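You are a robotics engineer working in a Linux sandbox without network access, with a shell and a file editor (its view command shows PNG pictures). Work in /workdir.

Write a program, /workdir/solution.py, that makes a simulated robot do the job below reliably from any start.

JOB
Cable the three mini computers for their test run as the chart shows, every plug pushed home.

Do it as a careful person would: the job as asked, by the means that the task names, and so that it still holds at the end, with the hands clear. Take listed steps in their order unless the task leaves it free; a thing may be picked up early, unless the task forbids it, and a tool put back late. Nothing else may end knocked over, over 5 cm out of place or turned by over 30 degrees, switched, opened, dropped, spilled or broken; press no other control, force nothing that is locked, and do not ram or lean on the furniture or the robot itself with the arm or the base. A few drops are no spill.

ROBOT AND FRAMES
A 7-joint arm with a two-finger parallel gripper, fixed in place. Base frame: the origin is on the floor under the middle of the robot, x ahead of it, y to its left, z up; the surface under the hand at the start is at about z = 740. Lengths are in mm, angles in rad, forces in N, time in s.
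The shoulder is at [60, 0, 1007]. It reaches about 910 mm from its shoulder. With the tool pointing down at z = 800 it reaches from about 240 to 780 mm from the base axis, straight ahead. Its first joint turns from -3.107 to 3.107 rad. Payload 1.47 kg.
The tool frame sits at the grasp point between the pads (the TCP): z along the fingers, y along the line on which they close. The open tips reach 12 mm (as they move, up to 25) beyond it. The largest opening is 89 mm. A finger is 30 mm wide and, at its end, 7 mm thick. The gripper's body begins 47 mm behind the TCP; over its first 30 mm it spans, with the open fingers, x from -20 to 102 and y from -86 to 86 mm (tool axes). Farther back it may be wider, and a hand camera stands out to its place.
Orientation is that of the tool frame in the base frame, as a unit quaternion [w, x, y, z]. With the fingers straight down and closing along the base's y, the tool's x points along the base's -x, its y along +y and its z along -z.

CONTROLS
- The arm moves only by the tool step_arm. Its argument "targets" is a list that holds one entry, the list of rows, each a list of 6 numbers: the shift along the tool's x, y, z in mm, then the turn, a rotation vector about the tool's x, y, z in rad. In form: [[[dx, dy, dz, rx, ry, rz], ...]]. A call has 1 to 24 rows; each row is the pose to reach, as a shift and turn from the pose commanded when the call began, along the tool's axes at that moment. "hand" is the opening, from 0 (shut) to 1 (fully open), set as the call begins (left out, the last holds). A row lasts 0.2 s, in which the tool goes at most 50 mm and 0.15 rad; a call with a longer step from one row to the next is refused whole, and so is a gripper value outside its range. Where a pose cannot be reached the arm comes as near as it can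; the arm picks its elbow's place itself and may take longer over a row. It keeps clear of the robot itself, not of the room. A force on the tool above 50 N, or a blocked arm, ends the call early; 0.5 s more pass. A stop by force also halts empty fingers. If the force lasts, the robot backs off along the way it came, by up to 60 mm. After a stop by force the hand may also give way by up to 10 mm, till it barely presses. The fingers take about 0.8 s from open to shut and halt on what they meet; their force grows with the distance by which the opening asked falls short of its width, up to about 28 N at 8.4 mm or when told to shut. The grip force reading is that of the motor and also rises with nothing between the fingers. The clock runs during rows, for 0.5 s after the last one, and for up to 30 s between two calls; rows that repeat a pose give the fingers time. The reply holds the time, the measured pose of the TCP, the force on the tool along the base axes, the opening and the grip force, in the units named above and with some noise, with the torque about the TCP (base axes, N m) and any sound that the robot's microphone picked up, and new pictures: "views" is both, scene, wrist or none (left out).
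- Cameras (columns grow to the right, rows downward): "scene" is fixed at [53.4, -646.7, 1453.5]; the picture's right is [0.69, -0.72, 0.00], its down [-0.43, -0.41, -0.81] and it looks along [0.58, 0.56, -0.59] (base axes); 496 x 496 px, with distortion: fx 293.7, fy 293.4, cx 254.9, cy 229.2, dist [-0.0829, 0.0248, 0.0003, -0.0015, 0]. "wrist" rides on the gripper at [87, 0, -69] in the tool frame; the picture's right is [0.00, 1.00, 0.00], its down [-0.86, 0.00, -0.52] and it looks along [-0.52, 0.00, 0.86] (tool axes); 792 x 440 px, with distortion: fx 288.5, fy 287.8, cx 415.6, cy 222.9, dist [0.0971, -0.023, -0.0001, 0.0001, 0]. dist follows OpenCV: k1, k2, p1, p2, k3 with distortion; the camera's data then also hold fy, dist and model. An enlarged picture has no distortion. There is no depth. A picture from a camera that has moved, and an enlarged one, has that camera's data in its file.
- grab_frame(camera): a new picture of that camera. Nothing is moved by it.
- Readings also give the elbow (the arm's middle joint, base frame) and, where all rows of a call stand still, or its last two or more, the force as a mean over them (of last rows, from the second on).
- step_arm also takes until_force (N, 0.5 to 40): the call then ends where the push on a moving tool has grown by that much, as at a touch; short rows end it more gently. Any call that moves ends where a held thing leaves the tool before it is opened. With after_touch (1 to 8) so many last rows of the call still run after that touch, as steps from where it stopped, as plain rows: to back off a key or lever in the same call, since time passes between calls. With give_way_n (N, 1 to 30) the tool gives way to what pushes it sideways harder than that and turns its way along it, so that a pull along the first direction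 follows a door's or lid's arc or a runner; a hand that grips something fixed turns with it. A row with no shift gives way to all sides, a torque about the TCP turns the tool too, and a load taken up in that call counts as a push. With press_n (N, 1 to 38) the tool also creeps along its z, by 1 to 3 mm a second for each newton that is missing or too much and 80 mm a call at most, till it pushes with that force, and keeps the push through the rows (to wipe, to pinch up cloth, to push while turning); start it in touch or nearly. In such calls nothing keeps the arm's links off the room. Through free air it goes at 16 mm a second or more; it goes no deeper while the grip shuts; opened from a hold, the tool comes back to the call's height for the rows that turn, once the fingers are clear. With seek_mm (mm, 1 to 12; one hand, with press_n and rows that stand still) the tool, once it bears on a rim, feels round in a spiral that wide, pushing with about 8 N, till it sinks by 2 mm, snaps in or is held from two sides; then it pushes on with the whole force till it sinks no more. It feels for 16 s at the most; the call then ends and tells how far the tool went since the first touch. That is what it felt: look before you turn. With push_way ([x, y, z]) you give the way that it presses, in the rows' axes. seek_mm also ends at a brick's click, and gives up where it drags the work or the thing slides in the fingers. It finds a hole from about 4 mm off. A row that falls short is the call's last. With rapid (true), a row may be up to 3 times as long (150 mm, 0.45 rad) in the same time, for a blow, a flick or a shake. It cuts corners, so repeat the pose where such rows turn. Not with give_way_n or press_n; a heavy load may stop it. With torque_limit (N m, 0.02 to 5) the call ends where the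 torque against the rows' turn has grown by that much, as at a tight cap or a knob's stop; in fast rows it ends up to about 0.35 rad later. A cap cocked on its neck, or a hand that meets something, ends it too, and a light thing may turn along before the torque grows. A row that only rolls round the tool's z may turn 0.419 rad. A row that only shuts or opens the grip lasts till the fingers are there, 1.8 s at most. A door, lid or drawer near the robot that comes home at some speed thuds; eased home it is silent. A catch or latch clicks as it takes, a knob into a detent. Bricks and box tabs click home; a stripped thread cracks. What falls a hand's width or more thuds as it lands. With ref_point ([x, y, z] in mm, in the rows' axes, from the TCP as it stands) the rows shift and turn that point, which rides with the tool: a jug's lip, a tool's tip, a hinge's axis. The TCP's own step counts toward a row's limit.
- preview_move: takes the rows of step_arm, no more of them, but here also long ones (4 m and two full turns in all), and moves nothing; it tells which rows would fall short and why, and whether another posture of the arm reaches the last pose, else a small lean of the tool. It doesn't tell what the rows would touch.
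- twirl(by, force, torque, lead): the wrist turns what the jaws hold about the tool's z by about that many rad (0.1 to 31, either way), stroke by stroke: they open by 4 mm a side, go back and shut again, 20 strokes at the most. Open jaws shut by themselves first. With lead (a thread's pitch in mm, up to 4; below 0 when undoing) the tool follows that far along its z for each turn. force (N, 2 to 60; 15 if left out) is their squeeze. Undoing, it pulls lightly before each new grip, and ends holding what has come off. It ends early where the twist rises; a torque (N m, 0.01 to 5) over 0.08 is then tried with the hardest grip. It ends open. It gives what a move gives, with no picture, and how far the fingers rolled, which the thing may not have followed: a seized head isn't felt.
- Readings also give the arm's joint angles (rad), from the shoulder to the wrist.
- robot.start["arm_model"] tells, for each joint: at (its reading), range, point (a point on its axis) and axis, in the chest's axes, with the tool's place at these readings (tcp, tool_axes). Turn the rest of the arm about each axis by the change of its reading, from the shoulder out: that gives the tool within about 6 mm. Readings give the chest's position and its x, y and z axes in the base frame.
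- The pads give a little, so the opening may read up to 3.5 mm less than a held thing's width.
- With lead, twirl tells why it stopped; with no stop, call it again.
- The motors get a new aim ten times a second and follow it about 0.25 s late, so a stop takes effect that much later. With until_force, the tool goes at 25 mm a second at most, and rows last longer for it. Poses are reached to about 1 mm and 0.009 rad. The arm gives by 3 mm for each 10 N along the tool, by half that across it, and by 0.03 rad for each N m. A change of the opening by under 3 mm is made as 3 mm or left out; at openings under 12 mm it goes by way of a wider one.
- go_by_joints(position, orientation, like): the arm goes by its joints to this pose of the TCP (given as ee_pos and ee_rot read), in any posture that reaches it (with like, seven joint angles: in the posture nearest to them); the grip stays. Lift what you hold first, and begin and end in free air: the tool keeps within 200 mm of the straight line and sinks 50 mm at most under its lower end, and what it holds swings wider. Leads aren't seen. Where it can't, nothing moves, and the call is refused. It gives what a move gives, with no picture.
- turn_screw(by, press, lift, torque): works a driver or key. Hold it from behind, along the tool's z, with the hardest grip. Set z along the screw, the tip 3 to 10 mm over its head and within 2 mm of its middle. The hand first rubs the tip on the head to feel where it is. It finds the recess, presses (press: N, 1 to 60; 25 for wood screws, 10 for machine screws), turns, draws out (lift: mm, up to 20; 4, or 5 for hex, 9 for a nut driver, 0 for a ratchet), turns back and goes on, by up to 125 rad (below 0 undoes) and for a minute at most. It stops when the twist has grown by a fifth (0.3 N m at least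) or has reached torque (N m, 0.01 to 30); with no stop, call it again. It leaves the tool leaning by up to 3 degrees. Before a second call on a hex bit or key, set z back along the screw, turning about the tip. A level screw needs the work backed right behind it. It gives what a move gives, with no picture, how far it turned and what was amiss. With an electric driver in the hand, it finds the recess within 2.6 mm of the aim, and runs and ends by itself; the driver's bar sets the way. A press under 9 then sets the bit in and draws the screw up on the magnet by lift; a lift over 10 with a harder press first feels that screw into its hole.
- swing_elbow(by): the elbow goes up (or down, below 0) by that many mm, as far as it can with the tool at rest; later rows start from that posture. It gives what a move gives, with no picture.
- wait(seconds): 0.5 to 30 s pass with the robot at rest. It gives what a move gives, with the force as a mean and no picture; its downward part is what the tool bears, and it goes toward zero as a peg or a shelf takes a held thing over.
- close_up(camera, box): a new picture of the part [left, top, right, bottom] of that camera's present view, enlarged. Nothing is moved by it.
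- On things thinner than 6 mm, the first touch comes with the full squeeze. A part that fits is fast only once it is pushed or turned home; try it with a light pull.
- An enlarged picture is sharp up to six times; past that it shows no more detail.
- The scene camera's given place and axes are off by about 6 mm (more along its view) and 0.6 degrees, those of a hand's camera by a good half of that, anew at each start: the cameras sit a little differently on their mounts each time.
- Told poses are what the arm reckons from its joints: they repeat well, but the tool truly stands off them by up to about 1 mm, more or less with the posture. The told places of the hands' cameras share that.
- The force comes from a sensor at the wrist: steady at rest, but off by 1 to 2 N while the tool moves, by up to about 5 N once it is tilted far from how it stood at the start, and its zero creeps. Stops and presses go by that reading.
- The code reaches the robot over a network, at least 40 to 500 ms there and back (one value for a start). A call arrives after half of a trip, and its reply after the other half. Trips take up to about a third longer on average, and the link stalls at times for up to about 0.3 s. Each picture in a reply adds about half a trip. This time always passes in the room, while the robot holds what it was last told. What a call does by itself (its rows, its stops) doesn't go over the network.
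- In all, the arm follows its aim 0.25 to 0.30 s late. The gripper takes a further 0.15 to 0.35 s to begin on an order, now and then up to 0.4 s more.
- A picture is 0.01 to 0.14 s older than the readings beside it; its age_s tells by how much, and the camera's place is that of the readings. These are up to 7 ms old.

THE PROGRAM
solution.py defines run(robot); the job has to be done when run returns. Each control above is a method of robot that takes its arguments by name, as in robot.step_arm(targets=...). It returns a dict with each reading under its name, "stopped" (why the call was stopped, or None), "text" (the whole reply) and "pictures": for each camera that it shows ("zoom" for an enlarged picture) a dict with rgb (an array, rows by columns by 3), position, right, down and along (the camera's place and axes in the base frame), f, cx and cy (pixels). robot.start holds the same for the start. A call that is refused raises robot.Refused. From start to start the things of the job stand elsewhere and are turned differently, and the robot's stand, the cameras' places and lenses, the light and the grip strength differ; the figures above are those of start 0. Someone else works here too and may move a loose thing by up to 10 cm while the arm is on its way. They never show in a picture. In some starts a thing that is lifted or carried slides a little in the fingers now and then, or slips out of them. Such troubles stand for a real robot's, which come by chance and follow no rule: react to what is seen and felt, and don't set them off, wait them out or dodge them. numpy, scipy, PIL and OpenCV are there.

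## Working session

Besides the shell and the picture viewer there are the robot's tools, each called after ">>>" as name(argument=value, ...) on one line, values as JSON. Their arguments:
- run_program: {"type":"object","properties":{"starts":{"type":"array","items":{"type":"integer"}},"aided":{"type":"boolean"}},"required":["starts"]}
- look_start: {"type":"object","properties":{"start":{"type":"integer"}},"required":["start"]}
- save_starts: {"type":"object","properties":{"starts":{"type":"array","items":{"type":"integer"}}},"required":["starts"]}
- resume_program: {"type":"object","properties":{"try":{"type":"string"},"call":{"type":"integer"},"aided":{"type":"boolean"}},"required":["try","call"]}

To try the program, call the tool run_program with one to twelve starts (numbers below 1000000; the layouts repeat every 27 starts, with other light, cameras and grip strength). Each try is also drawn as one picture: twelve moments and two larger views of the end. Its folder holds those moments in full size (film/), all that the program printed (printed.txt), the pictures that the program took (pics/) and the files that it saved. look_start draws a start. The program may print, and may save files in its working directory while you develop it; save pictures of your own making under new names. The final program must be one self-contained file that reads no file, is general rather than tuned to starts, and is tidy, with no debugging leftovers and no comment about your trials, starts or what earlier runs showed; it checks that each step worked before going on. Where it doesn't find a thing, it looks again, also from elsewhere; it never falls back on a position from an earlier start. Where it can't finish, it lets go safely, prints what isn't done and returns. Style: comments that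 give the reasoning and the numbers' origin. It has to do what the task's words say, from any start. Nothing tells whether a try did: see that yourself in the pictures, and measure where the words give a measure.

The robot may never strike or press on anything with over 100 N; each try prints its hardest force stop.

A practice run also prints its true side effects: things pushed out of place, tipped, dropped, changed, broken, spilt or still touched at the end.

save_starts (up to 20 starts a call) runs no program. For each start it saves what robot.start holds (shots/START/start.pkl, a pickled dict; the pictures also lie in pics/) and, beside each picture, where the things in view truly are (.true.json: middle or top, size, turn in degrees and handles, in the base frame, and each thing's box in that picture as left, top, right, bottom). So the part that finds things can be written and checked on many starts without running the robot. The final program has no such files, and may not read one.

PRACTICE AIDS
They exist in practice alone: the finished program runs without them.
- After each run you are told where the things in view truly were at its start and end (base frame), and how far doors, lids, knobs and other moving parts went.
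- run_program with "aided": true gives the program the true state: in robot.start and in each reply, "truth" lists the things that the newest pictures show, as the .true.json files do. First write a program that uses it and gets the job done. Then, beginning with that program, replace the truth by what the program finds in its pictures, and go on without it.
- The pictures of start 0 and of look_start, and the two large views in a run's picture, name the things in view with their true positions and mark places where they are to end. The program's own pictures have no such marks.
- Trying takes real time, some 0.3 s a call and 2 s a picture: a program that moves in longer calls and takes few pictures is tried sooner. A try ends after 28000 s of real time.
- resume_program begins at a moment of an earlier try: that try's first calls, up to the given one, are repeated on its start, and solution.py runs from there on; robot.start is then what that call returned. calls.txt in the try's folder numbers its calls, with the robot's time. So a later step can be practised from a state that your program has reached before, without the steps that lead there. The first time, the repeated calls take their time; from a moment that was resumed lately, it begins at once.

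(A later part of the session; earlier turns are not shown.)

View /workdir/my/w.png

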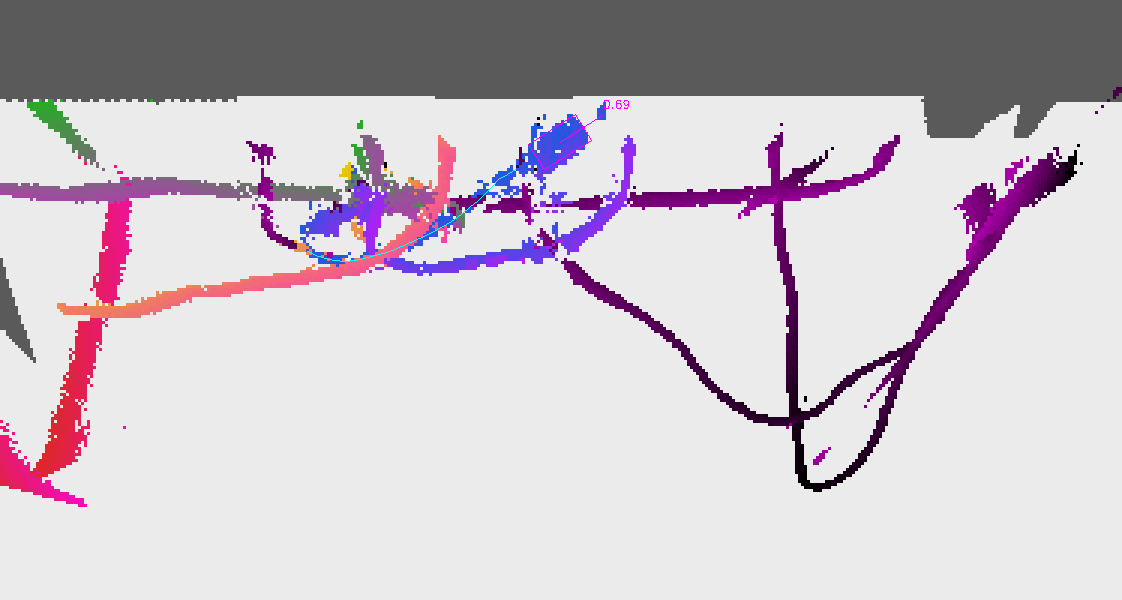

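```bash
cd /workdir/my; ls; wc -l src/*.py; cat build.sh
```

```text
a.png
b.png
base.py
build.sh
cal1.py
cal7.pkl
calchk.py
calchk2.py
calchk3.py
cam.py
cov.py
debug.py
ed.py
ev.py
exp1.py
fin.py
fitdata.pkl
fitdata.py
ins.py
kin.py
lab1.py
lab2.py
lay.py
mont.py
off.py
p1.py
p2.py
p3.py
p4.py
p5.py
p6.py
picks.py
prep7.py
rect7.py
scene_m0.png
scene_m1.png
show7.py
src
src_v1
src_v2
src_v3
src_v7
stiff.pkl
stiff.py
t.py
t10.py
t11.py
t12.py
t13.py
t14.py
t15.py
t2.py
t3.py
t4.py
t5.py
t6.py
t7.py
t8.py
t9.py
tops.py
tr.py
w.png
w1.png
w8.pkl
wall.py
wrist_m0.png
wrist_m1.png
wrist_m2.png
wrist_m3.png
  152 src/a_head.py
  124 src/b_view.py
  149 src/c_rail.py
  258 src/d_scene.py
  133 src/e_arm.py
   78 src/f_grasp.py
  653 src/g_job.py
 1547 total
#!/bin/bash
# build.sh [dev]: concatenates the sources into solution.py
cd /workdir/my
python3 - "$@" <<'P'
import glob,sys
s='\n\n'.join(open(f).read().rstrip('\n')+'\n' for f in sorted(glob.glob('src/*.py')))
if len(sys.argv)>1: s+='\nINHAND = %s\n'%('inhand' in sys.argv)+open('debug.py').read()
open('/workdir/solution.py','w').write(s); print(len(s.splitlines()),'lines')
P
```

```bash
cd /workdir/my; cat src/g_job.py
```

```text
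# ---------------------------------------------------------------- the job

CARRY = 85.0         # height of a carried plug above the bench: over the boxes and the arched cords
EYE = 228.0          # height of the camera for a survey: the open fingers pass 50 mm over the boxes
COLUMNS = np.array([360, 215, 70])      # of a survey of the whole bench, to each side of the green computer
TOUCH = 5.0          # N; well above the sensor's noise, and about the least that pulls a plug out
STEPS = 70           # fourteen plugs, and four more tries for each
EASY = 4.0           # a grasp that costs more has something under a finger
TILTS = (0.08, 0.16, 0.24, 0.32, 0.4)    # forward: that adds reach, and keeps the hand off the boxes
AXIS = np.array([0, 0, 1.2])     # a socket's axis, from the middle of its mouth as the camera sees it

Lead = namedtuple("Lead", "colour ends path")    # the left end first; the path runs from it
Held = namedtuple("Held", "plug centre tilt flipped")    # its centre in the tool's axes; the tool's tilt against it
Option = namedtuple("Option", "cost plug socket side grasp")


def distance(a, b):
    return np.linalg.norm(a.centre - b.centre)


def pose_for(held, centre, yaw, roll=0.0):
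    """The tool's pose that holds the plug level at centre."""
    tool = frame(yaw, 0, roll) @ tool_frame(0, held.tilt, flipped=held.flipped)
    return centre - tool @ held.centre, tool


class Job:
    def __init__(self, robot):
        self.arm = Arm(robot)
        self.rail = None
        self.plugged = {}         # socket's name: the plug in it
        self.leads = []           # the leads that still have a loose end, as last seen
        self.postponed = set()    # links whose lead was hard to get at
        self.tried = defaultdict(list)    # for each link, its fruitless steps since the last success
        self.doubtful = set()     # sockets whose plugs may not be home
        self.felt = set()         # and those whose plugs have since been pushed and found home
        self.surveys = 0

    # ------------------------------------------------------------ looking

    def look_from(self, x, y, height=EYE, tilts=(-0.25, -0.1, 0.05, 0.2, 0.35), retreat=230):
        """A picture from above this spot.  Out of reach, the hand tilts forward and retreats to keep it in view."""
        arm, green = self.arm, self.rail.state[1]
        for tilt in tilts:
            eye = np.array([max(x - retreat * (tilt - tilts[0]), self.rail.face(y) - 350),
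                            np.clip(y, green - 420, green + 420), self.rail.bench + height])
            yaw = arm.side * max(arm.side * np.arctan2(eye[1], eye[0] + 70) + 0.2, 0)    # off the wrist's stop
            tool = tool_frame(yaw, tilt)
            tcp = eye - tool @ CAMERA_SEAT
            if arm.posture(tcp, tool, arm.side) is not None:
                break
        return arm.look(tcp, tool)

    def turn_to(self, y):
        """Ready the wrist for looking at the bench around y."""
        self.arm.take_side(self.arm.side if y * self.arm.side < 80 else -self.arm.side)

    def look_along(self, offsets):
        """Two staggered rows of pictures, at these distances from the green computer."""
        face, green = self.rail.state[:2]
        jitter = 25 * (self.surveys % 3 - 1)
        spots = [((face - 130, green + y + 30 + jitter), (face - 335, green + y - 30 + jitter)) for y in offsets]
        return [self.look_from(*spot) for k, pair in enumerate(spots) for spot in pair[::(-1) ** k]]

    def look_at_sockets(self):
        """The boxes from five sides and 230 mm off, for the calibration."""
        side = self.arm.side
        target = self.rail.state[:3] + (0, 200 if side < 0 else -130, 0)
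        views = []
        for yaw, tilt, roll in ((0, 0.5, 0), (0.7 * side, 0.3, 0), (0, 0, 0), (0, 0.3, 0.4), (0, 0.3, -0.4)):
            tool = tool_frame(yaw, tilt, roll)
            views.append(self.arm.look(target - tool @ (CAMERA_SEAT + 230 * np.array([-0.45, 0, 0.89])), tool))
        return views

    def prepare(self):
        """Find the rail, calibrate arm and camera on its sockets, and find the leads."""
        arm = self.arm
        arm.take_side(arm.side, anew=True)
        for x, y in ((380, 0), (340, -60), (420, 60), (400, -130)):
            self.rail = Rail.find(arm.look(np.array([x, y, 1000.0]), tool_frame(0, 0.6)), 740.0)
            if self.rail is None:
                continue
            sockets, bench = [], []
            for first in (True, False):
                if not first:
                    arm.take_side(-arm.side)
                sockets += self.look_at_sockets()
                bench += self.look_along(-arm.side * COLUMNS)
            if self.rail.calibrate(sockets + bench, arm.model):
                arm.note(arm.reply)
                self.take_stock(bench, COLOURS)
                return True
        return False

    def take_stock(self, views, colours, middle=None):
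        """Carve the scene, all of it or the part around middle, and bring the leads up to date."""
        face, green = self.rail.state[:2]
        right, left = (green - 520, green + 540) if middle is None else (middle - 280, middle + 280)
        views = [view if view.labels is not None else view.label(self.rail) for view in views]
        scene = Scene(views, self.rail, (face - 440, right), (face + 40, left))
        found = []
        for colour in colours:
            leads = self.pair_up(scene, colour)
            earlier = [lead for lead in self.leads if lead.colour == colour]
            for lead in leads[:len(earlier)]:
                earlier.remove(min(earlier, key=lambda old: self.change(old, lead.ends)))
            earlier = earlier[:len(self.open_links(colour)) - len(leads)]
            self.leads = [lead for lead in self.leads if lead.colour != colour] + leads + earlier
            found += leads
        return scene, found

    @staticmethod
    def change(lead, ends):
        """How unlike the lead's last places these two plugs lie: from 0 to about 10."""
        return min(sum(min(distance(a, b) / 12, 4.5) + distance(a, b) / 300 for a, b in zip(lead.ends, order))
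                   for order in (ends, ends[::-1]))

    def loose_plugs(self, scene, colour):
        return [plug for plug in scene.find_plugs(colour)
                if all(distance(plug, seated) > 16 for seated in self.plugged.values())]

    def pair_up(self, scene, colour):
        """Which plugs belong to one lead: by its cord, and by where its ends lay before."""
        links = self.open_links(colour)
        if not links:
            return []
        plugs = [self.plugged[name] for link in links for name in link[1:] if name in self.plugged]
        plugs += self.loose_plugs(scene, colour)[:2 * len(links) + 2]
        # With all of them in sight they must pair up; otherwise a pair has to prove itself.
        worth = 100 if len(plugs) >= 2 * len(links) else 29
        pairs = []
        for i, a in enumerate(plugs[:-1]):
            for b, (cost, path) in zip(plugs[i + 1:], scene.trace(a, plugs[i + 1:])):
                folded = 2 + min(abs(distance(a, b) - 42) / 8 + abs(wrap(a.yaw - b.yaw)) / 0.25, 8)
                prior = min([folded] + [self.change(lead, (a, b)) for lead in self.leads if lead.colour == colour])
                if bool(a.socket) != bool(b.socket):
                    # A plug that still lies where another lead ended belongs to that lead.
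                    prior += 12 * any(distance(b, end) < 8 for lead in self.leads if a not in lead.ends
                                      and lead.colour == colour for end in lead.ends)
                if cost > 25:
                    cost, path = 25, np.array([a.tail, b.tail])
                ends, across = (a, b), np.cross((0, 0, 1), a.axes[:, 0] + b.axes[:, 0])
                if (a.centre - b.centre) @ across < 0:
                    ends, path = (b, a), path[::-1]
                if not (a.socket and b.socket):
                    pairs.append((cost + prior - 8 * (a.score + b.score - 1.7) - worth, Lead(colour, ends, path)))
        choices = (choice for count in range(len(links) + 1) for choice in itertools.combinations(pairs, count)
                   if len({plug for _, lead in choice for plug in lead.ends}) == 2 * count)
        return [lead for _, lead in min(choices, key=lambda choice: sum(cost for cost, _ in choice))]

    def survey(self, link, lead):
        """Look closely at where the lead was: (scene, the lead as it lies now or None)."""
        views, scene = [], None
        for attempt in range(3):
            x, y, _ = np.mean([plug.centre for plug in lead.ends if not plug.socket], 0)
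            face = self.rail.face(y)
            x = min(x, face - 95)       # any nearer, the wrist would come close to the wall
            self.surveys += 1
            self.turn_to(y)
            # No two views share a row or a column, or parallel cords would leave ghosts between them.
            spread = (-1) ** self.surveys * (1 + 0.25 * attempt)
            spots = [(x - 15, -55, EYE), (x - 150, -125, 250), (face - 310, -50, 270),
                     (face - 335, 110, 270), (x - 130, 15, EYE), (x - 60, 95, EYE)]
            # The lead may have been moved meanwhile, so old pictures are a last resort.
            views = views * (attempt == 2) + [self.look_from(at, y + spread * dy, height) for at, dy, height in spots]
            scene, found = self.take_stock(views, [link.colour], y)
            found = [new for new in found if self.serves(new, link)]
            if found:
                new = min(found, key=lambda new: self.change(lead, new.ends))
                loose = [plug for plug in new.ends if not plug.socket]
                clear = all(plug.score > 0.55 and abs(plug.centre[1] - y) < 130 for plug in loose)
                # Among like leads a begun one must be traced, and another should be the one that was meant.
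                alone, begun = len(self.open_links(link.colour)) == 1, len(loose) == 1
                meant = alone or begun or attempt > 0 or self.change(lead, new.ends) < 4
                if attempt == 2 or (clear and meant and (alone or not begun or len(new.path) > 2)):
                    return scene, new
                lead = new if meant else lead
        return scene, None

    def survey_all(self):
        self.surveys += 1
        views = []
        for side in (self.arm.side, -self.arm.side):
            self.arm.take_side(side)
            views += self.look_along(-side * COLUMNS)
        return self.take_stock(views, COLOURS)[0]

    def inspect(self):
        """Look down on the seated plugs, and doubt those whose rear ends are not where they belong."""
        views = []
        for side in (self.arm.side, -self.arm.side):
            self.arm.take_side(side)
            for y in self.rail.state[1] + 45 - side * np.array([305, 220, 130, 45]):
                views.append(self.look_from(self.rail.face(y) - 80, y, EYE, (0.05, 0.2, 0.35), 0).label(self.rail))
        out = np.array([0, 1, 2.5, 4, 6, 8, 10])
        for name, link in LINK_OF.items():
            plug = self.home(name, link.colour)
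            near = sorted(views, key=lambda view: abs(view.position[1] - plug.centre[1]))[:2]
            likeness = np.array([Plug(plug.colour, plug.centre + AXIS / 2 - d * plug.axes[:, 0], plug.axes).likeness(near)
                                 for d in out])
            if name not in self.plugged and likeness.max() > 0.6:      # a plug has stuck there unnoticed
                ends = [end for lead in self.leads if self.serves(lead, link) for end in lead.ends if not end.socket]
                self.seat(plug, min(ends, key=lambda end: distance(end, plug), default=None))
                self.doubtful.add(name)
            elif name in self.plugged.keys() - self.felt and likeness[out < 2].max() < max(likeness[out > 2].max(), 0.35):
                self.doubtful.add(name)

    def seat(self, plug, loose):
        """Note that the loose end of a lead is now this plug in its socket."""
        self.plugged[plug.socket] = plug
        leads = [lead._replace(ends=tuple(plug if end is loose else end for end in lead.ends)) for lead in self.leads]
        self.leads = [lead for lead in leads if not all(end.socket for end in lead.ends)]

    # ------------------------------------------------------------ planning

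    def open_links(self, colour=None):
        return [link for link in CHART if colour in (None, link.colour)
                and not (link.left in self.plugged and link.right in self.plugged)]

    def serves(self, lead, link):
        return lead.colour == link.colour and (
            {plug.socket for plug in lead.ends if plug.socket} == {name for name in link[1:] if name in self.plugged})

    def home(self, name, colour):
        """The plug as it sits when it is home: its body flush with the box."""
        axes = frame(-self.rail.state[3])
        plug = Plug(colour, self.rail.socket(name) - axes[:, 0] * BODY / 2, axes)
        plug.socket, plug.score = name, 0.9
        return plug

    def covering(self, link, lead):
        """How much of the lead would lie under the link's cord, which arches out like half an ellipse."""
        left, right = self.rail.socket(link.left), self.rail.socket(link.right)
        span = left[1] - right[1]
        axes = BODY + BOOT + 0.45 * np.sqrt(CORD_LENGTH[link.colour] ** 2 - span ** 2) + 25, span / 2 + 30
        points = np.r_[[plug.centre for plug in lead.ends], lead.path]
        radius = np.linalg.norm((points - (left + right) / 2)[:, :2] / axes, axis=1)
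        under = np.clip((1.15 - radius) / 0.3, 0, 1)
        return under[:2].sum() + 0.5 * under[2:].mean()

    def choose(self):
        """The next link and its lead: one that is begun, else the first in the order that buries least."""
        links = self.open_links()
        begun = [link for link in links if link.left in self.plugged or link.right in self.plugged]
        waiting = [(link, lead) for link in sorted(begun, key=lambda link: len(self.tried[link]))
                   for lead in self.leads if self.serves(lead, link)]
        if waiting and len(self.tried[waiting[0][0]]) < 6:
            return waiting[0]
        links = [link for link in links if link not in begun]
        fitting = [[k for k, lead in enumerate(self.leads) if self.serves(lead, link)] for link in links]
        fitting = [ks + [None] * (len(ks) < len(self.open_links(link.colour))) * 1 for ks, link in zip(fitting, links)]
        best = np.inf, waiting[0] if waiting else (None, None)
        for picks in itertools.product(*fitting):
            jobs = [(link, self.leads[k]) for link, k in zip(links, picks) if k is not None]
            if not jobs or len(set(picks) - {None}) < len(jobs):
                continue
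            cover = np.array([[self.covering(link, lead) for _, lead in jobs] for link, _ in jobs])
            orders = np.array(list(itertools.permutations(range(len(jobs)))))
            costs = np.array([0.6 * (link in self.postponed) + len(self.tried[link]) / 2 for link, _ in jobs])[orders[:, 0]]
< truncated lines 260-360 >
...n(0.6 * min(grasp.gaps), 1.3)):
            return False
        arm.move(tcp, tool, stride=2, guard=4)      # the bench is hard: only 10 mm a second meet it gently
        # Resting on a cord the tips still have the upper half of a plug between them.
        if not arm.is_at(tcp, tool, 2.5 if grasp.shallow else 5.5):
            return False
        arm.grip(0)
        return True

    def take(self, thing, grasp):
        """Grasp it and bring it back under where the fingers came down."""
        arm = self.arm
        if self.close_on(thing, grasp) and self.holds(thing):
            centre = (thing.centre - arm.tcp) @ arm.tool * (1, 0, 1)
            held = Held(thing, centre, np.arcsin(arm.tool[:, 2] @ heading(thing.yaw)) - thing.pitch, grasp.flipped)
            # Low, it passes under arched cords; if a finger meets a lying one, higher.
            exit_at = (arm.tcp + grasp.entry)[:2]
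            for rise in (6, 11) if grasp.entry.any() else ():
                arm.move(arm.tcp + (0, 0, rise), guard=TOUCH)
                if arm.move(np.r_[exit_at, arm.tcp[2]], guard=TOUCH):
                    break
            return held
        self.withdraw(grasp.opening(thing))
        return None

    def pick(self, option, scene, wary):
        """Lift the plug, if a last look shows it still there."""
        arm, plug = self.arm, option.plug
        arm.take_side(option.side)
        view = self.hover(plug, option.grasp)
        if plug.likeness([view]) < (0.5 * plug.score - 0.1 if wary else -0.3):
            return None
        held = self.take(plug.fit(scene.views + [view], self.rail.bench), option.grasp)
        if held:
            arm.move(arm.tcp + (0, 0, self.rail.bench + CARRY - plug.centre[2]), guard=TOUCH)
        return held

    def tipping_pose(self, held, centre, sense):
        """Where to let go so that a plug on its side falls flat, or None."""
        # Rolled by 49 degrees it is past its balance.  23 mm up, hand and forearm still clear the bench.
        for roll, yaw in itertools.product((0.85 * sense, -0.85 * sense), (held.plug.yaw, 0.0)):
            tcp, tool = pose_for(held, np.r_[centre[:2], self.rail.bench + 23], yaw, roll)
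            clear = tool[0, 2] > -0.15 and (depth_in_hand((self.fixed() - tcp) @ tool, 25) < -8).all()
            if clear and self.arm.posture(tcp, tool, 0 if held.flipped else self.arm.side) is not None:
                return tcp, tool
        return None

    def put_down(self, held, centre, sense=1):
        """Lay the plug flat on the bench there, or where the cord lets it go."""
        arm, plug = self.arm, held.plug
        on_side = plug.kind is not POWER and abs(arm.opening - plug.kind.height) < 1.2
        tipping = on_side and self.tipping_pose(held, centre, sense)
        tcp, tool = tipping or pose_for(held, np.r_[centre[:2], self.rail.bench + plug.half[2] + 2], plug.yaw)
        if arm.opening > CORD_RADIUS:
            arm.move(np.r_[tcp[:2], max(arm.tcp[2], tcp[2] + 60)], tool, guard=TOUCH)
            arm.move(np.r_[arm.tcp[:2], tcp[2] + 14], guard=4)
            arm.move(np.r_[arm.tcp[:2], tcp[2]], stride=1.5, guard=4)
        plug.centre = np.r_[(arm.tcp + arm.tool @ held.centre)[:2], self.rail.bench + plug.half[2]]
        if tipping:
            arm.grip(plug.kind.height + 9)
            arm.move(arm.tcp - arm.tool[:, 2] * 35, stride=5, guard=TOUCH)
            arm.move(arm.tcp + (0, 0, 70), tool_frame(plug.yaw, held.tilt, flipped=held.flipped), guard=TOUCH)
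        self.withdraw(2 * plug.half[1] + 10)

    def feed(self, way, rest, limit):
        """Push on, each time 9 N harder than the plug resists, up to the limit.  True once it has snapped home."""
        arm = self.arm
        for _ in range(14):
            force = (rest - arm.force) @ way
            if "snap" in arm.heard or force > limit or arm.opening < 3:
                break
            if not arm.push(way * min(force + 9, limit + 4), rest):
                break
        return "snap" in arm.heard

    def push_home(self, way, rest):
        """The snap comes a millimetre before the plug is flush, so one more push follows it."""
        arm = self.arm
        if self.feed(way, rest, 36.5):       # plugs take up to about 35 N
            arm.push(way * np.clip((rest - arm.force) @ way + 8, 20, 36), rest)
        return "snap" in arm.heard

    def is_caught(self, rest):
        """Is the nose in a socket?  Then the hand cannot step aside."""
        arm = self.arm
        aside = arm.tool[:, 1] * 7
        arm.push(aside, rest)
        caught = (rest - arm.force) @ unit(aside) > 3.5
        arm.ease(rest)
        return caught

    def enter(self, mouth, tool, way, rest):
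        """Bring the nose into the socket; mouth is the TCP's place when it meets the face."""
        arm = self.arm
        arm.move(mouth + way * 8, tool, stride=1.5, guard=3.5)
        touch = (arm.tcp - mouth) @ way
        # A nose that has found its socket slides on under a light push; on the rim it stands.
        if self.feed(way, rest, 13) or (arm.tcp - mouth) @ way > max(touch, 0) + 3 or self.is_caught(rest):
            return True
        arm.move(mouth + way * (touch - 1.5), tool, stride=2)
        arm.stay(9, press_n=12, push_way=(way @ arm.tool).tolist(), seek_mm=7)
        return "snap" in arm.heard or self.is_caught(rest)

    def insert(self, held, name):
        """Carry the plug to the socket and push it in.  False: it is still in the hand, or lost."""
        arm, home = self.arm, self.home(name, held.plug.colour)
        tcp, tool = pose_for(held, home.centre + AXIS, home.yaw)
        way = home.axes[:, 0]
        mouth = tcp - way * home.kind.nose
        front = mouth - way * 10      # room for a plug that has slid forward in the fingers
        above = front + (0, 0, CARRY - SOCKET_HEIGHT)
        if not (self.holds_squarely(home) and arm.move(above, tool, guard=TOUCH) and self.holds_squarely(home)):
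            return False
        if arm.move(front, tool, guard=TOUCH) and arm.settle(front, tool, TOUCH, 0.7) and self.holds_squarely(home):
            rest = arm.force
            arm.heard.discard("snap")
            inside = self.enter(mouth, tool, way, rest)
            snapped = inside and self.push_home(way, rest)
            arm.ease(rest)
            if (snapped or (inside and self.is_caught(rest))
                    or not arm.move(arm.tcp - way * ((arm.tcp - front) @ way), stride=2, guard=6)):
                self.seat(home, held.plug)
                if not snapped:       # it is in the socket, but the grip could not take it home
                    self.doubtful.add(name)
                return True
        arm.move(above, guard=TOUCH)
        return False

    def press_again(self, name):
        """Push a seated plug from behind, with the fingers astride its boot.  How far they get tells if it is home."""
        arm, plug = self.arm, self.plugged[name]
        side = max((arm.side, -arm.side), key=lambda side: len(self.tilts([plug], side)))
        tilt = min(self.tilts([plug], side), default=TILTS[-1])
        way, tool = plug.axes[:, 0], tool_frame(plug.yaw, tilt)
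        # The fingertips' front corners meet the body's rear face a little under its axis.
        flush = plug.centre + AXIS - (0, 0, 3) - way * BODY / 2 - tool @ (-FINGER, 0, TIP)
        behind = flush - way * (plug.kind.nose + 3)
        arm.take_side(side, anew=True)
        arm.move(behind + (0, 0, 50), tool, opening=28)
        if arm.move(behind, tool, stride=10, guard=TOUCH) and arm.settle(behind, tool, TOUCH, 0.7):
            arm.grip(9)       # the boot is 8.5 mm thick, the narrowest body 12
            rest = arm.force
            arm.heard.discard("snap")
            met = not arm.move(flush + way * 5, tool, stride=1.5, guard=3.5)
            snapped = met and self.push_home(way, rest)
            arm.ease(rest)
            # The pads let the fingers get 1 to 3 mm past the rear face of a plug that is home.
            if not snapped and not (met and (arm.tcp - flush) @ way > -1):
                self.unplug(plug, tilt)
                return
            self.felt.add(name)
        self.withdraw(20)

    def unplug(self, plug, tilt):
        """A plug that won't go home is drawn out and laid down, to start afresh."""
        arm, link, way = self.arm, LINK_OF[plug.socket], plug.axes[:, 0]
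        if link not in self.open_links():
            ends = self.plugged[link.left], self.plugged[link.right]
            self.leads.append(Lead(link.colour, ends, np.array([end.tail for end in ends])))
        del self.plugged[plug.socket]
        plug.socket = None
        self.tried[link].append("press")
        tcp, tool = Grasp(6.5, (4, 4), tilt).pose(plug, self.rail.bench)
        arm.grip(plug.kind.width + 8)
        arm.move(tcp, tool, stride=3, guard=TOUCH)
        arm.grip(0)
        held = Held(plug, (plug.centre - arm.tcp) @ arm.tool, tilt, False)
        if arm.move(arm.tcp - way * 30, stride=3, guard=35):
            self.put_down(held, plug.centre - way * 70)
        else:
            self.withdraw(plug.kind.width + 8)

    def pull_out(self, lead, plug, scene):
        """Draw a plug that the fingers can't get at into the open, by its own cord."""
        arm = self.arm
        path = lead.path[::1 if plug is lead.ends[0] else -1]
        if len(path) < 3:
            path = scene.trace(plug, [None])[0][1]
        path = ndimage.uniform_filter1d(path, 3, axis=0, mode="nearest")
        options = []
        for k in range(3, min(len(path) - 3, 40), 3):
            along = path[k - 3] - path[k + 3]
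            cord = Plug(plug.colour, path[k], frame(np.arctan2(along[1], along[0])))
            cord.half = np.array([FINGER, CORD_RADIUS, CORD_RADIUS])
            for side in (arm.side, -arm.side, 0):
                tilts = self.tilts([cord], side)
                if tilts:
                    grasp = plan_grasp(cord, scene, self.fixed(), (0,), CORD_GAPS, tilts[::3], not side)
                    options.append((grasp.cost + 0.1 * k + 5 * grasp.shallow, cord, grasp, side))
                    break
        if not options:
            return False
        _, cord, grasp, side = min(options, key=lambda option: option[0])
        if grasp.cost > 2 * EASY:
            return False
        steps = np.concatenate([r * heading(cord.yaw + np.pi + np.linspace(-1.2, 1.2, 9)) for r in (40, 60, 80, 105)])
        step = self.free_spot(lead, plug, scene, steps)
        arm.take_side(side)
        self.hover(cord, grasp)
        if self.take(cord, grasp):
            start = arm.tcp
            arm.move(start + (0, 0, 8), guard=TOUCH)
            arm.move(arm.tcp + step, guard=TOUCH)
            plug.centre = plug.centre + (arm.tcp - start) * (1, 1, 0)
            self.withdraw(16)
        return True

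    def recover(self, link, scene):
        """A plug that can't be made out is still on its cord: follow that from the other end, and pull."""
        known = [self.plugged[name] for name in link[1:] if name in self.plugged]
        for start in (known or self.loose_plugs(scene, link.colour))[:1]:
            path = scene.trace(start, [None])[0][1]
            along = path[-1] - path[max(len(path) - 4, 0)]
            lost = Plug(link.colour, path[-1] + unit(along) * (BODY / 2 + BOOT), frame(np.arctan2(along[1], along[0])))
            self.pull_out(Lead(link.colour, (start, lost), path), lost, scene)

    def advance(self, link, lead):
        """One step toward this link: plug an end in, or make that possible.  Returns what it did."""
        tried = self.tried[link]
        scene, lead = self.survey(link, lead)
        if lead is None:
            self.postponed.add(link)
            scene = self.survey_all()
            if tried.count("search") % 3 == 1:
                self.inspect()
            elif tried.count("search") % 3 == 2:
                self.recover(link, scene)
            return "search"
        option = self.best_option(link, lead, scene)
        hard = option is None or option.grasp.cost > EASY
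        begun = any(plug.socket for plug in lead.ends)
        if hard and not begun and link not in self.postponed and len(self.open_links()) > 1:
            self.postponed.add(link)      # taking the others away may free it
            return "wait"
        # A plug that is hard to get at is pulled into the open; but what has not helped twice gives way to the other.
        if tried[-2:] == ["pick"] * 2 or (hard and tried[-2:] != ["pull"] * 2):
            plug = option.plug if option else next(plug for plug in lead.ends if not plug.socket)
            if self.pull_out(lead, plug, scene):
                return "pull"
        if option is None or option.grasp.cost > 5 * EASY:
            return "wait"
        plug, origin = option.plug, option.plug.centre.copy()
        held = self.pick(option, scene, wary="pick" not in tried)
        if held and self.insert(held, option.socket):
            self.withdraw(plug.kind.width + 8)
            return "plug"
        if held:
            steps = lattice(*[np.arange(-120, 121, 20)] * 2, (0,)).reshape(-1, 3)
            self.put_down(held, origin + self.free_spot(lead, plug, scene, steps), (-1) ** tried.count("pick"))
        return "pick"

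    def work(self, steps):
        """Go on till all plugs are in and have been seen or felt to be home."""
        inspected = False
        for _ in range(steps):
            if self.doubtful:
                self.press_again(self.doubtful.pop())
            elif "pop" in self.arm.heard:
                self.arm.heard.discard("pop")
                self.felt.clear()
                self.inspect()
            elif not self.open_links():
                if inspected:
                    return
                self.inspect()
                inspected = True
            else:
                inspected = False
                link, lead = self.choose()
                if link is None:
                    self.survey_all()
                    continue
                self.tried[link].append(self.advance(link, lead))
                if self.tried[link][-1] == "plug":
                    self.tried[link].clear()
                    self.postponed.clear()
                elif len(self.tried[link]) % 4 == 0:     # it may be after the wrong thing
                    self.survey_all()


def run(robot):
    job = Job(robot)
    try:
        if job.prepare():
            job.work(STEPS)
    except robot.Refused as refusal:
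        print(f"Stopped, because a move was refused: {refusal}")
        job.arm.grip(min(job.arm.opening + 10, FULLY_OPEN))
    job.arm.move(np.r_[job.arm.tcp[:2], 950])
    job.arm.move(np.array([380.0, job.arm.tcp[1] / 2, 1000.0]))
    for link in job.open_links():
        print(f"Not done: {link.left} to {link.right}")
    for name in job.doubtful:
        print(f"Not sure to be home: the plug in {name}")
```

```bash
cd /workdir/my; sed -n 255,365p src/g_job.py
```

```text
            if not jobs or len(set(picks) - {None}) < len(jobs):
                continue
            cover = np.array([[self.covering(link, lead) for _, lead in jobs] for link, _ in jobs])
            orders = np.array(list(itertools.permutations(range(len(jobs)))))
            costs = np.array([0.6 * (link in self.postponed) + len(self.tried[link]) / 2 for link, _ in jobs])[orders[:, 0]]
            for i, j in itertools.combinations(range(len(jobs)), 2):
                costs += cover[orders[:, i], orders[:, j]]
            # Like leads go to the nearest links.
            travel = sum(abs(plug.centre[1] - self.rail.socket(name)[1]) ** 2 / 200 ** 2
                         for link, lead in jobs for plug, name in zip(lead.ends, link[1:]))
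            cost = costs.min() + travel + 100 * (len(links) - len(jobs))
            if cost < best[0]:
                best = cost, jobs[orders[costs.argmin(), 0]]
        return best[1]

    def fixed(self):
        """Points on what the hand must not touch: the rail and the seated plugs."""
        box = lattice(np.linspace(-1.8, 1, 8), (-1, 0, 1), (-1, 1)).reshape(-1, 3)
        return np.concatenate([self.rail.shell()] + [plug.centre + box * plug.half for plug in self.plugged.values()])

    def tilts(self, things, side):
        """The tilts at which the arm reaches all of these things, and can push on those in sockets."""
        def reaches(thing, tilt):
            tcp, tool = Grasp(6.5, (5, 5), tilt, flipped=not side).pose(thing, self.rail.bench)
            aim = tcp + thing.axes[:, 0] * 16 * bool(thing.socket)      # 40 N take an aim that much deeper
            return self.arm.posture(aim, tool, side) is not None

        # Flipped, it takes 0.3 rad to keep the camera 25 mm clear of the monitor's screen.
        return [tilt for tilt in TILTS[0 if side else 3:] if all(reaches(thing, tilt) for thing in things)]

    def best_option(self, link, lead, scene):
        """Which end to take, with the wrist at which side, and how."""
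        todo = [name for name in link[1:] if name not in self.plugged]
        options = []
        for plug, name in zip([plug for plug in lead.ends if not plug.socket], todo):
            home = self.home(name, link.colour)
            cost = distance(plug, home) / 200 + 3 * plug.on_side
            if len(todo) == 2:
                # Once this end is in, the cord's spring turns the other outward, which fixes the wrist's side.
                other, side = (link.right, -1) if name == link.left else (link.left, 1)
                cost += 2 * (not self.tilts([self.home(other, link.colour)], side))
            for side in (self.arm.side, -self.arm.side, 0):
                tilts = self.tilts([plug, home], side)
                if tilts:
                    grasp = plan_grasp(plug, scene, self.fixed(), BACKS, GAPS, tilts[::2], not side)
                    # From 30 degrees of roll on, the fingers would turn a video plug on its side.
                    grasp.cost += EASY * (plug.kind is VIDEO and abs(plug.roll) > 0.4)
                    options.append(Option(cost + grasp.cost + 1.5 * (not side), plug, name, side, grasp))
                    break
        return min(options, key=lambda option: option.cost + 10 * (option.grasp.cost > EASY), default=None)

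    def free_spot(self, lead, plug, scene, steps):
        """The one of these steps that brings the plug to the most open piece of bench."""
        points = scene.obstacles[0]
        # Its own half of the cord goes with it; crossing the other half would twist the lead.
        half = lead.path[::1 if plug is lead.ends[0] else -1][:len(lead.path) // 2 + 1]
        own = cKDTree(np.r_[half, plug.centre + np.outer(np.arange(-24, 15, 4), plug.axes[:, 0])])
        points = points[own.query(points)[0] > plug.half[1] + 4][::3]
        spots = plug.centre + steps
        room = np.linalg.norm(points[:, :2] - spots[:, None, :2], axis=-1)
        cost = np.clip((48 - room) / 20, 0, 1).sum(1) / 15 + np.linalg.norm(steps, axis=1) / 100
        depth = self.rail.face(spots[:, 1]) - spots[:, 0]
        cost += np.maximum(75 - depth, 0) + np.maximum(depth - 260, 0) / 5
        cost += np.maximum(np.hypot(*spots[:, :2].T) - 720, 0) + 50 * (scene.at(spots) == UNKNOWN)
        for end in lead.ends:
            if end.socket:
                cost += np.maximum(np.linalg.norm(spots - end.tail, axis=1) - CORD_LENGTH[end.colour] + 40, 0)
        return steps[cost.argmin()]

    # ------------------------------------------------------------ handling

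    def holds(self, thing):
        """Is it between the fingers in any way: on its side, by its boot or across its corners?"""
        return 0.55 < self.arm.opening / (2 * thing.half[1]) < 1.35

    def holds_squarely(self, plug):
        # The round nose of a power plug does not mind how it is rolled.
        return -1.6 < self.arm.opening - plug.kind.width < (4.2 if plug.kind is POWER else 1.6)

    def withdraw(self, opening):
        """Let go and rise clear."""
        arm, clear = self.arm, self.rail.bench + TIP + HOVER
        arm.grip(max(opening, arm.opening + 5))
        rest = arm.force
        for _ in range(3):
            if clear < arm.tcp[2] + 1 or arm.move(np.r_[arm.tcp[0] - 6, arm.tcp[1], clear], guard=TOUCH):
                break
            # A cord hangs on a finger; it drops once it is slack.
            slack = 30 * unit(arm.force - rest) * (1, 1, 0)
            slack[0] = min(slack[0], max(self.rail.face(arm.tcp[1]) - 70 - arm.tcp[0], 0))
            arm.move(arm.tcp + slack, guard=TOUCH, opening=min(arm.opening + 6, FULLY_OPEN))
        arm.move(np.r_[arm.tcp[:2], clear + 30], opening=FULLY_OPEN)

    def hover(self, thing, grasp):
        tcp, tool = grasp.pose(thing, self.rail.bench)
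        return self.arm.look(tcp + grasp.entry - HOVER * tool[:, 2] / -tool[2, 2], tool).label(self.rail)

    def close_on(self, thing, grasp):
        """From hovering over it, go down and shut the fingers.  False if something was in the way."""
        arm = self.arm
        tcp, tool = grasp.pose(thing, self.rail.bench)
        over = tcp - tool[:, 2] * (15 if grasp.entry.any() else 16)     # the tips just above a plug
        arm.grip(grasp.opening(thing))
        if not arm.move(over + grasp.entry, tool, guard=TOUCH):
            return False
        if not arm.settle(over, tool, TOUCH, min(0.6 * min(grasp.gaps), 1.3)):
            return False
        arm.move(tcp, tool, stride=2, guard=4)      # the bench is hard: only 10 mm a second meet it gently
        # Resting on a cord the tips still have the upper half of a plug between them.
        if not arm.is_at(tcp, tool, 2.5 if grasp.shallow else 5.5):
            return False
```

```bash
cd /workdir/my; cat src/f_grasp.py src/e_arm.py
```

```text
# ---------------------------------------------------------------- choosing a grasp

TIP = 24.8           # how far the nearly shut fingertips reach beyond the TCP
FINGER = 15.0        # half a finger's width
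HOVER = 80.0         # the fingertips clear the boxes (74 high) and the arched cords (50) from here
# The hand by height above its tips: its reach forward, backward (the camera) and beyond a pad.
HAND = np.array([(0, 15, 15, 8), (12, 15, 15, 8), (16, 15, 15, 13), (38, 15, 15, 14), (47, 15, 15, 21),
                 (56, 17, 17, 34), (66, 18, 18, 42), (70, 20, 102, 48), (100, 38, 102, 54)], float).T
BACKS = (6.5, 10, 14, 18, 21)      # grasps from just behind a plug's middle to its rear end
GAPS = ((5, 5), (2, 6), (6, 2), (2.5, 2.5))
CORD_GAPS = ((10, 10), (10, 5), (5, 10)) + GAPS      # a cord may shift as the fingers come
ENTRIES = np.array([(0, 0, 0)] + [r * heading(a) for r in (12, 24, 36, 50) for a in np.arange(8) * np.pi / 4])


def depth_in_hand(points, opening):
    """How deep these points (tool axes) lie in the hand, with the space between its fingers."""
    height = TIP - points[..., 2]
    front, back, side = (np.interp(height, HAND[0], row) for row in HAND[1:])
    depth = np.minimum(np.minimum(front + points[..., 0], back - points[..., 0]), opening / 2 + side - abs(points[..., 1]))
    return np.where(height > 0, depth, -np.inf)


class Grasp:
    """A way to take a plug, or a stretch of cord, from above, in terms of that thing's pose."""

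    def __init__(self, back, gaps, tilt, shallow=False, flipped=False):
        self.back = back          # of the fingers' middle, behind the thing's
        self.gaps = gaps          # left and right of it before the fingers shut
        self.tilt, self.flipped = tilt, flipped
        self.shallow = shallow    # the fingertips stay above a cord that lies beside it
        self.entry = ENTRIES[0]   # where the fingers come down, to slide in from there
        self.cost = 0.12 * max(back - 6.5, 0) + 0.12 * (10 - sum(gaps)) + 0.05 * abs(gaps[0] - gaps[1])
        self.cost += 2 * tilt + shallow * (0.8 + 6 * tilt)

    def opening(self, thing):
        return 2 * thing.half[1] + sum(self.gaps)

    def pose(self, thing, bench):
        tool = tool_frame(thing.yaw, thing.pitch + self.tilt, flipped=self.flipped)
        point = thing.centre + frame(thing.yaw, thing.pitch) @ (-self.back, (self.gaps[0] - self.gaps[1]) / 2, 0)
        corner = max(bench + 0.8, point[2] - (0.8 if self.shallow else 7.5))
        tips = corner + FINGER * abs(tool[2, 0])
        return point + tool[:, 2] * ((tips - point[2]) / tool[2, 2] - TIP), tool


def plan_grasp(thing, scene, fixed, backs, gaps, tilts, flipped):
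    """The cheapest grasp.  A cord under a finger costs about 5; fixed points must be left alone."""
    points, colours = scene.obstacles
    near = np.linalg.norm(points[:, :2] - thing.centre[:2], axis=1) < 110
    points, colours = points[near], colours[near]
    fixed = fixed[np.linalg.norm(fixed[:, :2] - thing.centre[:2], axis=1) < 170]
    # The thing's own cells bulge by some 3 mm to its sides, and by up to 20 toward the cameras.
    x, y, z = ((points - thing.centre) @ frame(thing.yaw, thing.pitch)).T
    own = (abs(y) < thing.half[1] + 3.5) & (z < thing.half[2] + 20) & (x < thing.half[0] + 8) & (colours == thing.colour)
    points, arched = points[~own], z[~own] > thing.half[2] + 5
    low, high = points[~arched], points[arched][::2]
    low[:, 2] = np.maximum(low[:, 2] - 3.75, scene.rail.bench + 2 * CORD_RADIUS)   # cells stand too tall
    # On the way out the thing must not catch under a cord or a seated plug.
    tip = thing.half[0] + thing.kind.nose
    x, y, z = np.moveaxis((np.r_[high, fixed] - thing.centre - ENTRIES[:, None]) @ frame(thing.yaw), -1, 0)
    snags = np.sum((x > -thing.half[0]) & (x < tip + 2) & (abs(y) < thing.half[1] + 2) & (z > 0), 1) / 10
    snags += np.where(ENTRIES.any(1), 0.6 + np.linalg.norm(ENTRIES, axis=1) / 40, 0)
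    grasps = [Grasp(*choice, flipped) for choice in itertools.product(backs, gaps, tilts, (False, True))]
    for grasp in grasps:
        tcp, tool = grasp.pose(thing, scene.rail.bench)
        grasp.cost += np.clip(depth_in_hand((low - tcp) @ tool, grasp.opening(thing)) / 2 + 0.25, 0, 1).sum() / 12
        grasp.cost += 20 * (depth_in_hand((fixed - tcp) @ tool, grasp.opening(thing)) > -2.5).any()
    best = None
    for grasp in sorted(grasps, key=lambda g: g.cost):
        if best and grasp.cost >= best.cost:
            break
        tcp, tool = grasp.pose(thing, scene.rail.bench)
        starts, opening = tcp + ENTRIES[:, None], grasp.opening(thing)
        costs = snags + np.clip(depth_in_hand((high - starts) @ tool, opening) / 3 + 0.7, 0, 1).sum(1) / 10
        costs += 20 * (depth_in_hand((fixed - starts) @ tool, opening) > -2.5).any(1)
        grasp.entry, grasp.cost = ENTRIES[costs.argmin()], grasp.cost + costs.min()
        best = min(best or grasp, grasp, key=lambda g: g.cost)
    return best
# ---------------------------------------------------------------- the arm

FULLY_OPEN = 89.0
CAMERA_SEAT = np.array([87.0, 0.0, -69.0])
JOINT_GIVE = 1.13e-6     # rad per N mm by which each joint yields to a load
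WRIST_GIVE = np.array([0.18, 0.18, 0.36])    # and the mm per N that come on top, in the tool's axes


class Arm:
    """Moves in true coordinates: the told pose, corrected by the arm's model."""

    def __init__(self, robot):
        self.robot, self.model = robot, ArmModel(robot.start)
        self.flipped = False
        self.heard = set()      # a plug snaps as it goes home, and pops as it comes out
        self.note(robot.start)

    def note(self, reply):
        self.reply, self.joints = reply, np.array(reply["joint angles"])
        self.tcp, self.tool = self.model.true_pose(told_pose(reply), self.model.forward(self.joints)[2])
        self.opening, self.force = reply["opening"], np.array(reply["force"], float)
        self.miss = np.zeros(6)
        for line in reply.get("text", "").splitlines():
            if line.startswith("heard"):
                self.heard.update(re.findall("snap|pop", line))
        self.side = 1 if self.joints[6] > 0 else -1

    def posture(self, tcp, tool, side):
        """Joint angles for the pose, or None if it is not in easy reach.

        With the camera toward the robot the last joint is near one of its two ends: side 1 or -1.
        Side 0 is the middle of its range, where the hand is flipped.
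        """
        bearing, yaw = np.arctan2(tcp[1], tcp[0]), np.arctan2(-tool[0, 1], tool[1, 1])
        # Swinging the elbow out takes the wrist about 0.3 rad past its end, less with the arm stretched.
        if side and not -2.6 < side * wrap(bearing - yaw) < np.interp(np.hypot(*tcp[:2]), (600, 740), (0.35, 0.12)):
            return None
        if not side and abs(wrap(bearing - yaw + np.pi)) > 2.4:
            return None
        seed = bearing + 0.6 * side, 0.6, -0.7 * side, 1.9, 0.5 * side, 0.9, 2.6 * side
        joints = self.model.inverse(tcp, tool, seed)
        return joints if joints is not None and joints[3] > 0.8 else None

    def take_side(self, side, anew=False):
        """Have the wrist at this side and the shoulder unwound; turn high over the bench, far from the monitor."""
        wound = abs(wrap(self.joints[0] - np.arctan2(self.tcp[1], self.tcp[0]))) > 1.3
        if side == self.side and not (wound or anew or self.flipped):
            return
        self.move(np.r_[self.tcp[:2], max(self.tcp[2], 900)])
        tool = tool_frame(flipped=not side)
        x, y, z, w = Rotation.from_matrix(tool).as_quat()
        for reach, height, width in ((380, 1000, 150), (430, 1060, 0)):
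            tcp = np.array([reach, -80.0 * side, height])
            self.move(np.r_[reach, self.tcp[1].clip(-width, width), height], opening=FULLY_OPEN)
            with contextlib.suppress(self.robot.Refused):
                self.note(self.robot.go_by_joints(position=tcp.tolist(), orientation=[w, x, y, z],
                                                  like=self.posture(tcp, tool, side).tolist()))
                self.flipped = not side
                return

    def way_to(self, tcp, tool):
        """The shift and turn to that pose, in the tool's axes."""
        return np.r_[(tcp - self.tcp) @ self.tool, Rotation.from_matrix(self.tool.T @ tool).as_rotvec()]

    def is_at(self, tcp, tool, tolerance):
        """Within tolerance mm, a turn counted at the end of a 60 mm lever."""
        way = self.way_to(tcp, tool)
        return max(np.linalg.norm(way[:3]), 60 * np.linalg.norm(way[3:])) < tolerance

    def move(self, tcp, tool=None, stride=45.0, guard=None, opening=None, look=False):
        """Go straight to the pose, stride mm a row, stopping at guard N.  True if it got there."""
        tool = self.tool if tool is None else tool
        options = {} if guard is None else {"until_force": guard}
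        if opening is not None:
            options["hand"] = opening / FULLY_OPEN
        while True:
            # Rows count from the commanded pose, which is not told.  Of the last move's miss
            # about half is chance, and by that much the commanded pose differs from the read one.
            way = self.way_to(tcp, tool) - self.miss / 2
            count = 1 + int(max(np.linalg.norm(way[:3]) / stride, np.linalg.norm(way[3:]) / 0.13))
            # A picture is older than the readings, so it waits three rows for the arm to be still.
            shares = np.minimum(np.arange(1, count + 1 + 3 * look) / count, 1)
            last = len(shares) <= 24
            views = {"views": "wrist"} if look and last else {}
            before = self.tcp, self.tool
            self.note(self.robot.step_arm(targets=[np.outer(shares[:24], way).tolist()], **options, **views))
            if self.reply["stopped"]:
                return False
            if self.is_at(tcp, tool, 5) and last:
                self.miss = self.way_to(tcp, tool)
                return True
            if last or self.is_at(*before, 4):
                return False

    def settle(self, tcp, tool, guard, tolerance):
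        """A move ends up to a millimetre or two off; short ones take that out."""
        for _ in range(3):
            if self.is_at(tcp, tool, tolerance) or not self.move(tcp, tool, guard=guard):
                break
        return self.is_at(tcp, tool, 2.5)

    def stay(self, rows, **options):
        self.note(self.robot.step_arm(targets=[[[0.0] * 6] * rows], **options))

    def push(self, force, rest):
        """Shift the aim so that the hand bears with this force on what holds it; rest is the reading without one.

        The arm is stiffest along the line from its shoulder.  Just aiming deeper would
        push up to 30 degrees askew, and jam a plug.
        """
        lever = self.model.forward(self.joints)[2][:3]
        give = JOINT_GIVE * lever @ lever.T + self.tool * WRIST_GIVE @ self.tool.T
        shift = give @ (force - rest + self.force) @ self.tool
        count = 1 + int(np.linalg.norm(shift) / 2.5)
        shares = np.minimum(np.arange(1, count + 2) / count, 1)
        self.note(self.robot.step_arm(targets=[np.outer(shares, np.r_[shift, 0, 0, 0]).tolist()]))
        return not self.reply["stopped"]

    def ease(self, rest):
        """Take the load off the hand."""
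        for _ in range(3):
            if np.linalg.norm(self.force - rest) > 3:
                self.push(np.zeros(3), rest)

    def grip(self, opening):
        self.stay(1, hand=opening / FULLY_OPEN)

    def look(self, tcp, tool):
        """Go there with the fingers wide open, and take a picture."""
        self.move(tcp, tool, opening=FULLY_OPEN, look=True)
        if "wrist" not in self.reply["pictures"] or self.opening < FULLY_OPEN - 3:
            self.stay(3, hand=1.0, views="wrist")
        return View(self.reply, self.model)
```

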